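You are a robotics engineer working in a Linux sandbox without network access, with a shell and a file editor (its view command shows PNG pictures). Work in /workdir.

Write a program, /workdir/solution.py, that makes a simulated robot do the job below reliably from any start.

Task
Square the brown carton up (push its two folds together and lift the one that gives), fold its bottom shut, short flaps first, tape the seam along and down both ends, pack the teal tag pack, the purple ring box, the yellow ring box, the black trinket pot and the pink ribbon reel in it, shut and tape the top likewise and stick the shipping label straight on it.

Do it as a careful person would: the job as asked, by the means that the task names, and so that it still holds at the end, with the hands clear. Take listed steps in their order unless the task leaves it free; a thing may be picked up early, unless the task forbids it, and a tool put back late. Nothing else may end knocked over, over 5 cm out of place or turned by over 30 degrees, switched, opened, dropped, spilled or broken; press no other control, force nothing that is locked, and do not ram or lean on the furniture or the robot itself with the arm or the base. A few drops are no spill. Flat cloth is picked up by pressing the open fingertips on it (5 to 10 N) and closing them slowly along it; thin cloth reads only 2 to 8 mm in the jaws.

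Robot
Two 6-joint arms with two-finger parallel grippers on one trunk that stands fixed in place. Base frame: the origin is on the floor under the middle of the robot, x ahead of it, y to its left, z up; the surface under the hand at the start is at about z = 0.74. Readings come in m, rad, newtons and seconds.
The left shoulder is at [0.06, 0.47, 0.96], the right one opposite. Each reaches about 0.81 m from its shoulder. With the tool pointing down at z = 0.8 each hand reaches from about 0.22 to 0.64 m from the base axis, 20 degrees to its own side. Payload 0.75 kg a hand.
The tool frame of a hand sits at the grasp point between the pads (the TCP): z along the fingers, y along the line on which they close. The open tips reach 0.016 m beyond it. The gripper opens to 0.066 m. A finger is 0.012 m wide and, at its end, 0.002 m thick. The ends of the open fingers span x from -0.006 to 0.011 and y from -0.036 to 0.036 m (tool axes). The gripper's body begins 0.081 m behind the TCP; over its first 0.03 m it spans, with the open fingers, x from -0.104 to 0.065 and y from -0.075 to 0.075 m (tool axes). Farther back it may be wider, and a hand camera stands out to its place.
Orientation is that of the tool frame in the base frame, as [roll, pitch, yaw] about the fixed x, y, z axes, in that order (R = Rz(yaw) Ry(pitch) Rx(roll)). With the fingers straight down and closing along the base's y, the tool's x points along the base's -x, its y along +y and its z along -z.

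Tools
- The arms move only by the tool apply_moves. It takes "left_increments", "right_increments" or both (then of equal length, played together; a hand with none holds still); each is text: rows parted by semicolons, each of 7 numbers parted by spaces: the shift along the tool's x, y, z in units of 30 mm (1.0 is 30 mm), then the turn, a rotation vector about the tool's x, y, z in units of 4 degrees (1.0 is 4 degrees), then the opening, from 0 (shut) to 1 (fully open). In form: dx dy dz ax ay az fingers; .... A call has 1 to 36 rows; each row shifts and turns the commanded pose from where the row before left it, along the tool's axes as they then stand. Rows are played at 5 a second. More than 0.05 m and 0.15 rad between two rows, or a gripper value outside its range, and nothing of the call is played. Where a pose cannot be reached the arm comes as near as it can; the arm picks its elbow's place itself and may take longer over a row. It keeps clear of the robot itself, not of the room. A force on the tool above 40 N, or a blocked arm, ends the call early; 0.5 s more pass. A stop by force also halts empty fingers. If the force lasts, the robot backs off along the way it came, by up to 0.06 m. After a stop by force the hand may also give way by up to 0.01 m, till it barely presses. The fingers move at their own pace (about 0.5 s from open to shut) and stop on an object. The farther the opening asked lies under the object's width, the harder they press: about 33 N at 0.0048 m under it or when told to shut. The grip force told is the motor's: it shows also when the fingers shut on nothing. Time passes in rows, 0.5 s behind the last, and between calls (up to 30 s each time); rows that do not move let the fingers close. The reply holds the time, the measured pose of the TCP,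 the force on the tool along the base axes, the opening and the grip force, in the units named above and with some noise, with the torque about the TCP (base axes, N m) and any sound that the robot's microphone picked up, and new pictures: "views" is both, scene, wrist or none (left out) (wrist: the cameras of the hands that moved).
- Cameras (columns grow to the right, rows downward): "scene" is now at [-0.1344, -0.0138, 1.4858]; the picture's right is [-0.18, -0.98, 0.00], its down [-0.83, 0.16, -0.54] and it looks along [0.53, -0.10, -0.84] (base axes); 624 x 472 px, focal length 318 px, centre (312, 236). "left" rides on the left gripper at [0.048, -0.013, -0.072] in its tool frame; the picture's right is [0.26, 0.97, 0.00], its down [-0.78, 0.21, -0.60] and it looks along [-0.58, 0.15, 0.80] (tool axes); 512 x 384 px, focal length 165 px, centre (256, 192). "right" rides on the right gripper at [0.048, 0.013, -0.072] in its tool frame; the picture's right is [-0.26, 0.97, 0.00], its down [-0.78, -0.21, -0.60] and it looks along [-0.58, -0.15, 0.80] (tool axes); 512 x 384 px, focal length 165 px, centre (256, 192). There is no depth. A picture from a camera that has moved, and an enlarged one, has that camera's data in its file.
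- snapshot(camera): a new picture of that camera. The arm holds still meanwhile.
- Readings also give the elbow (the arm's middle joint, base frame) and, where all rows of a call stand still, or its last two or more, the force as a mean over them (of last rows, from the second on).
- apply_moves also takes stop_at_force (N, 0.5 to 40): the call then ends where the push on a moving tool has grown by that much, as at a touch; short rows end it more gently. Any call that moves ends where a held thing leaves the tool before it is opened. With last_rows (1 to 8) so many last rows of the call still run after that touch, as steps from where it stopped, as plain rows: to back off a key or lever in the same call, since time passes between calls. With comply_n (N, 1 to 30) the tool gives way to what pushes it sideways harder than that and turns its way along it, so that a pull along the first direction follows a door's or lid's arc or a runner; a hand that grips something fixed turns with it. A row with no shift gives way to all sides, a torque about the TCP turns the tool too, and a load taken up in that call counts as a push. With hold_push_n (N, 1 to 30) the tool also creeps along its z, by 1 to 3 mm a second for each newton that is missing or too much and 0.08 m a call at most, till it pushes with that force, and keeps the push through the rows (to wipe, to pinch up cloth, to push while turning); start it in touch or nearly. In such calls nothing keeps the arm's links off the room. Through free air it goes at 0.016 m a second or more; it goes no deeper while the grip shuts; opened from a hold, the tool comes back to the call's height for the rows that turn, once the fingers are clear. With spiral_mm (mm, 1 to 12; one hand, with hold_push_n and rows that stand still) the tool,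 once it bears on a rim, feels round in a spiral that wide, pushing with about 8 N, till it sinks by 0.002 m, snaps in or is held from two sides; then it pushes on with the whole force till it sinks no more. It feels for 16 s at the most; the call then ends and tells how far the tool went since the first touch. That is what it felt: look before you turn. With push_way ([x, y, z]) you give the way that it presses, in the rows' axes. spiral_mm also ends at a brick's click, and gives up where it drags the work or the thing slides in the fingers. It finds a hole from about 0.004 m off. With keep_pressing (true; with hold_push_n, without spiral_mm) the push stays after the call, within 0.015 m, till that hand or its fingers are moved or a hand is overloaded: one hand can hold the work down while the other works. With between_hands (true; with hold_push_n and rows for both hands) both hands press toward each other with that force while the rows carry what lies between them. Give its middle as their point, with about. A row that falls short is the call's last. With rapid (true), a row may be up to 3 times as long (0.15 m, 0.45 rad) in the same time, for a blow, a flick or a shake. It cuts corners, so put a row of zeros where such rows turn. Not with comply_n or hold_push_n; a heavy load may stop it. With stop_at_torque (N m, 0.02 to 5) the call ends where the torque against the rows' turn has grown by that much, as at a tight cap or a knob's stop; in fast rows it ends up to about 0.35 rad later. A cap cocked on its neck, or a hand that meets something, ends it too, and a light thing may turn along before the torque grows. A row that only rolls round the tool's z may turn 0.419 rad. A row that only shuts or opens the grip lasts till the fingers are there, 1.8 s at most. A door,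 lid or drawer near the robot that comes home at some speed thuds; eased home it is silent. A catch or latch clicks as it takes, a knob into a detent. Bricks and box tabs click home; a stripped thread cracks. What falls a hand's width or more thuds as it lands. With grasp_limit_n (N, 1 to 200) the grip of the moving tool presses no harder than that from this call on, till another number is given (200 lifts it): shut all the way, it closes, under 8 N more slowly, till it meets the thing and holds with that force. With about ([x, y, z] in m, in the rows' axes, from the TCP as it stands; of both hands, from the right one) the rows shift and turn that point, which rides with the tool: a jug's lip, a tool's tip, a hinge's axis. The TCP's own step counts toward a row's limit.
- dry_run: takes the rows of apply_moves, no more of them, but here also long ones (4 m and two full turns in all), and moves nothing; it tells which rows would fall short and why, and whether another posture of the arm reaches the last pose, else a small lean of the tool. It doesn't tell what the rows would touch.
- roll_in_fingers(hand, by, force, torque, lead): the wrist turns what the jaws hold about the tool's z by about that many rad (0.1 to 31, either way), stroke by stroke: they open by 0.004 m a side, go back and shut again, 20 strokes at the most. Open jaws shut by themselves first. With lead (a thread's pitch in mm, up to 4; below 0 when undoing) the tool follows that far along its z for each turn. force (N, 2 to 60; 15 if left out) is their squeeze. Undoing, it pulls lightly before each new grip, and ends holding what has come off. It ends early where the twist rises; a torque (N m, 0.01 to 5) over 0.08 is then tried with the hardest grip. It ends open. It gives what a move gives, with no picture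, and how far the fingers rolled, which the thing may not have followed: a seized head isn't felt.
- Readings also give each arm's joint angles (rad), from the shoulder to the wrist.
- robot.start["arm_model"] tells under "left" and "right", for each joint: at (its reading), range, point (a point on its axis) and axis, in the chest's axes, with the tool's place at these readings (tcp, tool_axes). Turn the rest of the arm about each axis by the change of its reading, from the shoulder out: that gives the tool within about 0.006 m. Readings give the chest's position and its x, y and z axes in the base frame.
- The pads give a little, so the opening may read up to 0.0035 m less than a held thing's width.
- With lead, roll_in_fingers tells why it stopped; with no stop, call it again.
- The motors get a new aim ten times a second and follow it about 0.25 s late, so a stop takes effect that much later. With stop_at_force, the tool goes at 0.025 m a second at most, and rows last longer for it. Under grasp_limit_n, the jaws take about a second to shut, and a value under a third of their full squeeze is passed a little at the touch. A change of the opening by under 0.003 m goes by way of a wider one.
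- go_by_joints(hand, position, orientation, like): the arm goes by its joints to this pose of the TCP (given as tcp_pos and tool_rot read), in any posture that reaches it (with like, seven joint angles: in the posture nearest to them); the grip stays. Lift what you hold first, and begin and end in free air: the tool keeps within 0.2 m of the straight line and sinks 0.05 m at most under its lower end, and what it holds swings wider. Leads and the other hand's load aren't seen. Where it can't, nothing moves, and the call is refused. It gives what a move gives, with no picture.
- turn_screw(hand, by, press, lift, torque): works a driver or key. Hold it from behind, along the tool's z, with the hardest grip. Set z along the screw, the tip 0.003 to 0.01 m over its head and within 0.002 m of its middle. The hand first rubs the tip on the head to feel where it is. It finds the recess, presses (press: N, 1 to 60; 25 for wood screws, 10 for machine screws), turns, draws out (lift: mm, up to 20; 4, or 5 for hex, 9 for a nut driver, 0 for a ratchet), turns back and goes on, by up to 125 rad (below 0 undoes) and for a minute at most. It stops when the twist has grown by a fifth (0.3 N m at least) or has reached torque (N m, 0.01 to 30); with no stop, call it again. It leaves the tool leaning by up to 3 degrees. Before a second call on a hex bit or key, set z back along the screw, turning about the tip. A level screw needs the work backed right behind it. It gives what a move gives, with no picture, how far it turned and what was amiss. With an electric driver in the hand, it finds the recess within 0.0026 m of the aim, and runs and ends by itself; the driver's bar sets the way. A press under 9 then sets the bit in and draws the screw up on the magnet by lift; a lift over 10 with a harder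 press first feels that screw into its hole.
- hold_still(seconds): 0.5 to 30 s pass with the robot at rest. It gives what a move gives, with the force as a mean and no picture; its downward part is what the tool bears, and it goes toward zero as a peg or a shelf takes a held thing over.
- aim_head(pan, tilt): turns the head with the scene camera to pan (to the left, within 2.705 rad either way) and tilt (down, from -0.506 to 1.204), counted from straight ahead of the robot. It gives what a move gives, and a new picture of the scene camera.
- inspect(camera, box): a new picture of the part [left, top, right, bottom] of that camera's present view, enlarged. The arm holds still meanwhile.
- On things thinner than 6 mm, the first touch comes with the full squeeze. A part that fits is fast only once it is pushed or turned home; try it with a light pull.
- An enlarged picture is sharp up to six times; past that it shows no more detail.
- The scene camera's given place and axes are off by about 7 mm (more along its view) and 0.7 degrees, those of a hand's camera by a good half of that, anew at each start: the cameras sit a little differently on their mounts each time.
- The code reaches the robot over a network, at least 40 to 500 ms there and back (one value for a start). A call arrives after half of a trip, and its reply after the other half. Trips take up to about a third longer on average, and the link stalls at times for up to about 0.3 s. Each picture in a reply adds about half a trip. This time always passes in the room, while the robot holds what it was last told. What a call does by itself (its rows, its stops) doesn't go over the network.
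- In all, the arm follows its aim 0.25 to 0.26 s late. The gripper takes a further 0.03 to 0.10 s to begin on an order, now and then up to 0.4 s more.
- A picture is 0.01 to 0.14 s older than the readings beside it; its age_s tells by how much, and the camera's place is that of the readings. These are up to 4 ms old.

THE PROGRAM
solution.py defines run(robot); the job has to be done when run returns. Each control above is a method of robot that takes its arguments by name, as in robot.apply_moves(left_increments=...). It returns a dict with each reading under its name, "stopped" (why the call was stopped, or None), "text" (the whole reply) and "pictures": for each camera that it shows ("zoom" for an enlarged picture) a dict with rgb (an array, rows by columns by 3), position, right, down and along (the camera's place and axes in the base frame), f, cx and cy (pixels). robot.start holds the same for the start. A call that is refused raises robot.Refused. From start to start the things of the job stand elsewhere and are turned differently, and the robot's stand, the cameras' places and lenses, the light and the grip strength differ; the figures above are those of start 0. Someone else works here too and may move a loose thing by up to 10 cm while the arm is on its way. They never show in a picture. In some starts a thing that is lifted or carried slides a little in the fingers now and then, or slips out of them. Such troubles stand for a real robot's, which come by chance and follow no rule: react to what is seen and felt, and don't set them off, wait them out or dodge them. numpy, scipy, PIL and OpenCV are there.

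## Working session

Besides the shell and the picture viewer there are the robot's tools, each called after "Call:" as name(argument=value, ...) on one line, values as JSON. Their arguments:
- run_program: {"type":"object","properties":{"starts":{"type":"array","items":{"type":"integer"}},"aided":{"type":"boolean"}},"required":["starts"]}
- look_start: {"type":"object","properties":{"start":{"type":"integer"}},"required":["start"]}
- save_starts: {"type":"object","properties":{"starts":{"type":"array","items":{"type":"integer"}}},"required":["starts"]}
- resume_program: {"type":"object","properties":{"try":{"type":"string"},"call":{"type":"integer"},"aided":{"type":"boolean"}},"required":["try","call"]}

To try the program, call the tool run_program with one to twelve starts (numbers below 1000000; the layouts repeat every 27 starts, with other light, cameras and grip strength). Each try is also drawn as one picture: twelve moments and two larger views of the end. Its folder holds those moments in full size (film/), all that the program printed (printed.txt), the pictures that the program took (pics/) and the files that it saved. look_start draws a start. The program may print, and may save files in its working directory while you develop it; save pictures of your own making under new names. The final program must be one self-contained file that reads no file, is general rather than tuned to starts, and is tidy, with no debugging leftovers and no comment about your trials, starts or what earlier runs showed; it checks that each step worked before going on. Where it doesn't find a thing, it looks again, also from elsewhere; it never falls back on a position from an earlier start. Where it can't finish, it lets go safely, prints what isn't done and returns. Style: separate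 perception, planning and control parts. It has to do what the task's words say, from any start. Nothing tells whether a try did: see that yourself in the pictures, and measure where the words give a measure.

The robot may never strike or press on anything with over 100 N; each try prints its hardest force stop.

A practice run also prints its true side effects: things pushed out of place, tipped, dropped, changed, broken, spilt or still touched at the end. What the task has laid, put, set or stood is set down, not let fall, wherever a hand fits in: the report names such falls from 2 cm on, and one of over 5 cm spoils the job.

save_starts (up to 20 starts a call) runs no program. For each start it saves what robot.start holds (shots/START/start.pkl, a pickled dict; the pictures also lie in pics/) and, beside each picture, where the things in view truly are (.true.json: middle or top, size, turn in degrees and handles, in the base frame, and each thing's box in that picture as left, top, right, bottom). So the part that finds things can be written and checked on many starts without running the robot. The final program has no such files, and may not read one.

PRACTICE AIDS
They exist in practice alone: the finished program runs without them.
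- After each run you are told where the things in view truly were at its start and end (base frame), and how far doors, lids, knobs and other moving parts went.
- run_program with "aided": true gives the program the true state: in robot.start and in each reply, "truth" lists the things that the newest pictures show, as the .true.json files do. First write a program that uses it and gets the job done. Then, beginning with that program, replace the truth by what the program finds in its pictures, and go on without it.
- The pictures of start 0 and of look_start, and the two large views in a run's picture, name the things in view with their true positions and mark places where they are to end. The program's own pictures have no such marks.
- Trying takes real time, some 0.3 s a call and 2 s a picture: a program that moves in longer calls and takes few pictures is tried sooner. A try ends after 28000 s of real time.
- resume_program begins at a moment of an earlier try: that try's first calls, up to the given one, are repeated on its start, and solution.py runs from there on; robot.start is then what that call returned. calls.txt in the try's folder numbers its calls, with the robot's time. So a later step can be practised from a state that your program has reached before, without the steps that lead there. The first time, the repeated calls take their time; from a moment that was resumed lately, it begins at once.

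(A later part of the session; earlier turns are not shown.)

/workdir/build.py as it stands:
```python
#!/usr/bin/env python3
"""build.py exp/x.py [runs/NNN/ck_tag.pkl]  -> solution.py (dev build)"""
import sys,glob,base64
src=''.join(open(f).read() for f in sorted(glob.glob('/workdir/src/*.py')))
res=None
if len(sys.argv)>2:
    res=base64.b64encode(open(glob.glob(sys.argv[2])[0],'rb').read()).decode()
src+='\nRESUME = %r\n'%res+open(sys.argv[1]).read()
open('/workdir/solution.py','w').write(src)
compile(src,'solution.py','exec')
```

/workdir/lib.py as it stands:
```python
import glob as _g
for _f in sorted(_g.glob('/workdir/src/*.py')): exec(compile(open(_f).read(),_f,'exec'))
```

```bash
cd /workdir; ls; wc -l src/*.py dry.py build.py
```

```text
build.py
dry.py
exp
geo.py
lib.py
mont.py
old
pics
runs
shots
solution.py
src
start0
tmp
tr.py
vt.py
   225 src/a_geom.py
   199 src/b_control.py
   217 src/c_cameras.py
   200 src/d_edges.py
   237 src/e_things.py
   229 src/m_plan.py
   701 src/p_job.py
   118 src/z_dev.py
    78 dry.py
    10 build.py
  2214 total
```

```bash
cd /workdir; cat src/a_geom.py src/b_control.py
```

```text
import math

import cv2
import numpy as np
from scipy import ndimage, optimize, sparse, spatial
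from scipy.spatial.transform import Rotation

# ======================================================================================
# Geometry and kinematics
# ======================================================================================

X, Y, Z = np.eye(3)
HANDS = ('left', 'right')
TABLE = 0.74
rad, deg = math.radians, math.degrees


class Trouble(Exception):
    """A step could not be done."""


def vec(*values):
    return np.array(values, float)


def sin(degrees):
    return math.sin(rad(degrees))


def cos(degrees):
    return math.cos(rad(degrees))


def unit(v):
    return np.asarray(v, float) / np.linalg.norm(v)


def turn(axis, angle):
    x, y, z = unit(axis)
    cross = np.array([[0, -z, y], [z, 0, -x], [-y, x, 0]])
    return np.eye(3) + math.sin(angle) * cross + (1 - math.cos(angle)) * cross @ cross


def rotvec(matrix):
    return Rotation.from_matrix(matrix).as_rotvec()


def wrap(angle, period=2 * math.pi):
    return (angle + period / 2) % period - period / 2


def heading(angle):
    return vec(math.cos(angle), math.sin(angle), 0)


def bearing(v):
    return math.atan2(v[1], v[0])


class Pose:
    """A rigid frame: place p and axes R (columns)."""

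    def __init__(self, p=(0, 0, 0), R=None):
        self.p = np.array(p, float)
        self.R = np.eye(3) if R is None else np.array(R, float)

    def __matmul__(self, other):
        return Pose(self.p + self.R @ other.p, self.R @ other.R)

    def __repr__(self):
        return '%s pointing %s' % (self.p.round(3), self.R[:, 2].round(2))

    @property
    def yaw(self):
        return bearing(self.R[:, 0])

    def inv(self):
        return Pose(-self.R.T @ self.p, self.R.T)

    def at(self, *local):
        """Local point(s) in the outer frame."""
        return np.asarray(local[0] if len(local) == 1 else local, float) @ self.R.T + self.p

    def local(self, point):
        return (np.asarray(point, float) - self.p) @ self.R

    def shifted(self, shift):
        return Pose(self.p + shift, self.R)

    def backed(self, distance):
        """The pose drawn back along its own z."""
        return self.shifted(-distance * self.R[:, 2])

    def turned(self, axis, angle, about=None):
        about = self.p if about is None else about
        R = turn(axis, angle)
        return Pose(about + R @ (self.p - about), R @ self.R)

    def toward(self, other, share):
        step = Rotation.from_rotvec(share * rotvec(self.R.T @ other.R)).as_matrix()
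        return Pose(self.p + share * (other.p - self.p), self.R @ step)

    def gap(self, other):
        return np.linalg.norm(other.p - self.p), np.linalg.norm(rotvec(self.R.T @ other.R))


def level(x, y, yaw, z=TABLE):
    return Pose((x, y, z), turn(Z, yaw))


def nudge(six):
    """The pose given by a shift and a rotation vector."""
    return Pose(six[:3], Rotation.from_rotvec(six[3:6]).as_matrix())


def tool_axes(fingers, closing):
    """Tool axes with z along `fingers` and y as near to `closing` as can be."""
    z = unit(fingers)
    y = unit(closing - z * (closing @ z))
    return np.column_stack([np.cross(y, z), y, z])


class ArmModel:
    """Closed-form kinematics of one arm, with the joints counted as on the right arm."""

    UPPER, FORE, HAND, CRANK = 0.3059, 0.300, 0.1997, 0.1965
    LOW = vec(-2.9, -1.73, 0.1, -2.9, -1.75, -2.9)
    HIGH = vec(2.9, 1.14, 3.0, 2.9, 2.1, 2.9)
    FLANGE = np.array([[0., 0, 1], [0, 1, 0], [-1, 0, 0]])

    def __init__(self, hand):
        side = -1 if hand == 'left' else 1
        self.shoulder = vec(0.06, -0.47 * side, 0.96)
        self.signs = vec(side, 1, 1, side, 1, side)

    def from_reading(self, angles):
        return np.delete(np.asarray(angles, float), 2) * self.signs

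    def to_reading(self, q):
        return [float(a) for a in np.insert(q * self.signs, 2, 0.0)]

    def links(self, q):
        """Elbow, wrist and tool pose at joint angles q."""
        waist = turn(Z, q[0])
        lean = q[1] + self.CRANK
        elbow = self.shoulder + self.UPPER * waist @ vec(math.sin(lean), 0, math.cos(lean))
        fore = waist @ turn(Y, q[1] + q[2] - math.pi / 2)
        wrist = elbow + self.FORE * fore[:, 0]
        R = fore @ turn(X, q[3]) @ turn(Y, q[4]) @ turn(X, q[5]) @ self.FLANGE
        return elbow, wrist, Pose(wrist + self.HAND * R[:, 2], R)

    def tool(self, q):
        return self.links(q)[2]

    def torques(self, q, force, point):
        """Joint torques that exert the force at a point given in the tool's frame."""
        here = self.tool(q).at(point)
        return np.array([(self.tool(q + step).at(point) - here) @ force / 1e-5 for step in 1e-5 * np.eye(6)])

    def postures(self, pose):
        """Both wrist postures that reach the pose (joint limits aside), or none."""
        d = pose.p - self.HAND * pose.R[:, 2] - self.shoulder
        span = np.linalg.norm(d)
        if not 0.03 < span < self.UPPER + self.FORE:
            return []
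        inner = math.acos((self.UPPER ** 2 + span ** 2 - self.FORE ** 2) / (2 * self.UPPER * span))
        knee = math.acos((self.UPPER ** 2 + self.FORE ** 2 - span ** 2) / (2 * self.UPPER * self.FORE))
        lean = math.atan2(math.hypot(d[0], d[1]), d[2]) - inner
        q0, q1, q2 = bearing(d), lean - self.CRANK, math.pi - knee + self.CRANK
        M = (turn(Z, q0) @ turn(Y, q1 + q2 - math.pi / 2)).T @ pose.R @ self.FLANGE.T
        bend = math.acos(np.clip(M[0, 0], -1, 1))
        q3, q5 = math.atan2(M[1, 0], -M[2, 0]), math.atan2(M[0, 1], M[0, 2])
        return [vec(q0, q1, q2, q3, bend, q5),
                vec(q0, q1, q2, wrap(q3 + math.pi), -bend, wrap(q5 + math.pi))]

    def margin(self, q):
        """How far (rad) the posture is from joint ends and from the stretched elbow."""
        return min(np.min(q - self.LOW), np.min(self.HIGH - q), q[2] - self.CRANK - 0.1)

    def solve(self, pose, near=None):
        """The posture nearest to `near` (else, where its joints allow, the one with the wrist bent forward), or None."""
        options = self.postures(pose)
        if not options:
            return None
        if near is None:
            return max(options, key=lambda q: min(self.margin(q), 0.2) + 0.01 * (q[4] > 0))
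        options = [near + wrap(q - near) for q in options]
        return min(options, key=lambda q: np.abs(q - near).sum())

    def ease(self, q, poses):
        """The least room (rad, up to 0.3) that the joints have on the way from q through the poses."""
        least = 0.3
        for pose in poses:
            q = self.solve(pose, q)
            if q is None:
                return -1.0
            least = min(least, self.margin(q), q[2] - self.CRANK - 0.3)
        return least

    def start_for(self, poses):
        """The posture at the first pose from which the others are best reached, or None."""
        return max(self.postures(poses[0]), key=lambda q: min(self.ease(q, poses), 0.2) + 0.01 * (q[4] > 0), default=None)

    def reaches(self, poses):
        return any(self.ease(q, poses) > 0.1 for q in self.postures(poses[0]))

    def carried(self, q, shift):
        """The posture that shifts the tool, as far as it can, without moving the wrist's joints."""
        goal = self.tool(q).p + shift
        low, high = self.LOW[:3] + (0, 0.02, 0.4), self.HIGH[:3] - 0.02
        arm = optimize.least_squares(lambda a: self.tool(np.r_[a, q[3:]]).p - goal, np.clip(q[:3], low, high), bounds=(low, high))
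        return np.r_[arm.x, q[3:]]

    @staticmethod
    def stops(q, goal):
        """Postures on the way to the goal, such that the two rolls rest while the wrist is straight."""
        if q[4] * goal[4] >= 0:
            return [goal]
        crossing = q + (goal - q) * q[4] / (q[4] - goal[4])
        before, after = crossing.copy(), crossing.copy()
        before[4], after[4] = np.clip((q[4], goal[4]), -0.35, 0.35)
        return [before, after, goal]


ARMS = {hand: ArmModel(hand) for hand in HANDS}
# ======================================================================================
# Control: absolute moves on top of the robot's incremental rows
# ======================================================================================

OPEN, SHUT = 0.066, 0.0


class Arm:
    """One arm's state: where it is meant to be and what its motors were last told."""

    PLAY = vec(0.005, 0.011, 0.0085, 0.004, 0.0035, 0.006)  # how far each joint trails, by friction
    STIFFNESS = vec(80, 250, 250, 50, 80, 30)  # N m / rad
    PUSH_STEP = 4.0  # N a row
    STRAIGHT = 0.15  # rad; bent less, the wrist's two rolls cannot be told apart

    def __init__(self, hand, reading):
        self.hand, self.model = hand, ARMS[hand]
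        self.offsets = np.zeros(6)  # true joint angles less their readings
        self.lead = np.zeros(6)
        self.push = np.zeros(3)  # the force that the tool is to exert
        self.strain = np.zeros(6)  # what the joints are told beyond their place for that force
        self.opening = OPEN
        self.carry()
        self.read(reading)
        self.anchor(1.0, self.joints)

    def carry(self, weight=0.0, centre=(0, 0, 0), contact=(0, 0, 0)):
        """Tell what is held: its weight, and where it has its centre and touches the work (tool frame)."""
        self.weight, self.centre, self.contact = weight, centre, contact

    def read(self, reading):
        self.read_joints = self.model.from_reading(reading[self.hand + '_joint angles'])
        self.width = reading[self.hand + '_gripper_width']
        self.force = np.array(reading[self.hand + '_ft_force'])  # DEV

    @property
    def joints(self):
        return self.read_joints + self.offsets

    @property
    def pose(self):
        return self.model.tool(self.joints)

    @property
    def aim(self):
        return self.model.tool(self.posture)

    @property
    def lag(self):
        """How far the tool stands from where it is meant to be."""
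        return self.pose.gap(self.aim)[0]

    def anchor(self, share, posture=None):
        """Take it that the present command stands for a posture this much nearer to the measured one."""
        posture = self.posture if posture is None else posture
        self.posture = self.model.solve(self.model.tool(posture).toward(self.pose, share), self.joints)
        if self.posture is None:
            self.posture = self.joints
        self.command = self.model.tool(self.posture - self.offsets + self.lead + self.strain)

    def set_offsets(self, offsets):
        self.posture, self.offsets = self.posture + offsets - self.offsets, offsets

    def plan(self, poses):
        """The postures along the poses; raises where one is out of reach.

        Where the wrist comes nearly straight, the joints go evenly from the posture before to the one after.
        """
        postures, skipped = [self.posture], 0
        for k, pose in enumerate(poses):
            last = postures[-1]
            q = self.model.solve(pose, last)
            if q is not None and abs(q[4]) < self.STRAIGHT and k < len(poses) - 1:
                skipped += 1
                continue
            if q is None or self.model.margin(q) < min(0, self.model.margin(self.posture)):
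                raise Trouble('the %s hand cannot reach %s' % (self.hand, pose))
            postures += [last + (q - last) * (i + 1) / (skipped + 1) for i in range(skipped + 1)]
            skipped = 0
        return postures[1:]

    def row(self, posture, opening, push):
        """The increment that takes the arm to the posture, each joint led by its play."""
        self.lead = np.clip(self.lead + 8 * (posture - self.posture), -self.PLAY, self.PLAY)
        change = push - self.push
        self.push = self.push + change * min(1.0, self.PUSH_STEP / max(np.linalg.norm(change), 1e-9))
        self.strain = sum(self.model.torques(posture, force, point) / self.STIFFNESS
                          for force, point in ((self.push, self.contact), (self.weight * Z, self.centre)))
        step = self.command.inv() @ self.model.tool(posture - self.offsets + self.lead + self.strain)
        shift, angle = Pose().gap(step)
        step = Pose().toward(step, 1 / max(1, shift / 0.049, angle / 0.147))
        self.posture, self.command, self.opening = posture, self.command @ step, opening
        values = [*(step.p / 0.03), *(rotvec(step.R) / rad(4)), np.clip(opening / OPEN, 0, 1)]
        return ' '.join('%.4f' % v for v in values)


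class Driver:
    """Plays paths of true, absolute tool poses with one or both arms. A move that is stopped raises Trouble."""

    ROW_TIME, MAX_ROWS = 0.2, 36

    def __init__(self, robot):
        self.robot = robot
        self.arms = {hand: Arm(hand, robot.start) for hand in HANDS}
        self.left, self.right = self.arms['left'], self.arms['right']
        self.heard = ''  # the sounds of the last move
        self.reading = robot.start  # DEV

    def call(self, name, **arguments):
        try:
            reply = getattr(self.robot, name)(**arguments)
        except self.robot.Refused as refusal:
            raise Trouble('%s was refused: %s' % (name, refusal))
        if 'left_joint angles' in reply:
            self.reading = reply  # DEV
            for arm in self.arms.values():
                arm.read(reply)
        return reply

    def play(self, paths, free=(), **options):
        """Play {hand: [(posture, opening, push), ...]}, one a row.

        The hands in `free` touch nothing at the end, so their miss there corrects later commands.
        """
        easing = max((math.ceil(np.linalg.norm(self.arms[hand].push) / Arm.PUSH_STEP) for hand in free), default=0)
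        paths = {hand: [(self.arms[hand].posture, self.arms[hand].opening, path[0][2])] * easing + path
                 for hand, path in paths.items()}
        count = max(max(len(path), math.ceil(np.linalg.norm(path[-1][2] - self.arms[hand].push) / Arm.PUSH_STEP))
                    for hand, path in paths.items())
        self.heard = ''
        for first in range(0, count, self.MAX_ROWS):
            rows = range(first, min(count, first + self.MAX_ROWS))
            texts = {hand + '_increments': '; '.join(self.arms[hand].row(*path[min(k, len(path) - 1)]) for k in rows)
                     for hand, path in paths.items()}
            reply = self.call('apply_moves', views='none', **texts, **options)
            self.heard += ''.join(line for line in reply['text'].splitlines() if line.startswith('heard'))
            if reply['stopped']:
                for hand in paths:
                    self.arms[hand].lead[:] = self.arms[hand].strain[:] = self.arms[hand].push[:] = 0
                    self.arms[hand].anchor(1.0)
                raise Trouble('a move was stopped: %s' % reply['stopped'])
        for hand in free:
            arm = self.arms[hand]
            if arm.lag > 0.018: print('  MISS', hand, round(arm.lag, 3), arm.aim.p, arm.pose.p)  # DEV
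            arm.anchor(0.6 if arm.lag < 0.02 else 1.0)

    def move(self, goals, speed=0.12, spin=0.55, rest=0, push=None, **options):
        """Move the hands in step along straight legs: {hand: pose or [pose or (pose, opening), ...]}."""
        legs = {}
        for hand, points in goals.items():
            opening, legs[hand] = self.arms[hand].opening, []
            for point in points if isinstance(points, list) else [points]:
                pose, opening = point if isinstance(point, tuple) else (point, opening)
                legs[hand].append((pose, opening))
        steps = {hand: [] for hand in goals}
        last = {hand: self.arms[hand].aim for hand in goals}
        for k in range(max(len(leg) for leg in legs.values())):
            now = {hand: leg[min(k, len(leg) - 1)] for hand, leg in legs.items()}
            gaps = [last[hand].gap(pose) for hand, (pose, _) in now.items()]
            rows = max(1, *(math.ceil(max(d / speed, a / spin) / self.ROW_TIME - 1e-6) for d, a in gaps))
            for hand, (pose, opening) in now.items():
                steps[hand] += [(last[hand].toward(pose, (i + 1) / rows), opening) for i in range(rows)]
                last[hand] = pose
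        paths = {}
        for hand, path in steps.items():
            poses, openings = zip(*path, *[path[-1]] * rest)
            force = (push or {}).get(hand, np.zeros(3))
            paths[hand] = [(q, opening, force) for q, opening in zip(self.arms[hand].plan(poses), openings)]
        self.play(paths, **options)

    def go(self, goals, **options):
        """Like move, for paths that end in free air."""
        self.move(goals, free=tuple(goals), **options)

    def grip(self, hand, width, **options):
        arm = self.arms[hand]
        self.play({hand: [(arm.posture, width, arm.push)]}, **options)
        return arm.width

    def glide(self, goals, speed=0.17, spin=0.55, opening=None):
        """Go through free air along straight lines in joint space: {hand: pose, posture or a list of them}."""
        paths = {}
        for hand, points in goals.items():
            arm = self.arms[hand]
            q, paths[hand] = arm.posture, []
            width = arm.opening if opening is None else opening[hand] if isinstance(opening, dict) else opening
            for point in points if isinstance(points, list) else [points]:
                goal = arm.model.solve(point) if isinstance(point, Pose) else point
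                if goal is None or arm.model.margin(goal) < min(0, arm.model.margin(arm.posture)):
                    raise Trouble('the %s hand cannot reach %s' % (hand, point))
                for stop in arm.model.stops(q, goal):
                    fine = [arm.model.tool(q + (stop - q) * s) for s in np.linspace(0, 1, 21)]
                    seconds = 20 * max(max(d / speed, a / spin) for d, a in map(Pose.gap, fine, fine[1:]))
                    rows = max(1, math.ceil(max(seconds, np.abs(stop - q).max() / (2 * spin)) / self.ROW_TIME))
                    paths[hand] += [(q + (stop - q) * (i + 1) / rows, width, np.zeros(3)) for i in range(rows)]
                    q = stop
        self.play(paths, free=tuple(goals))
```

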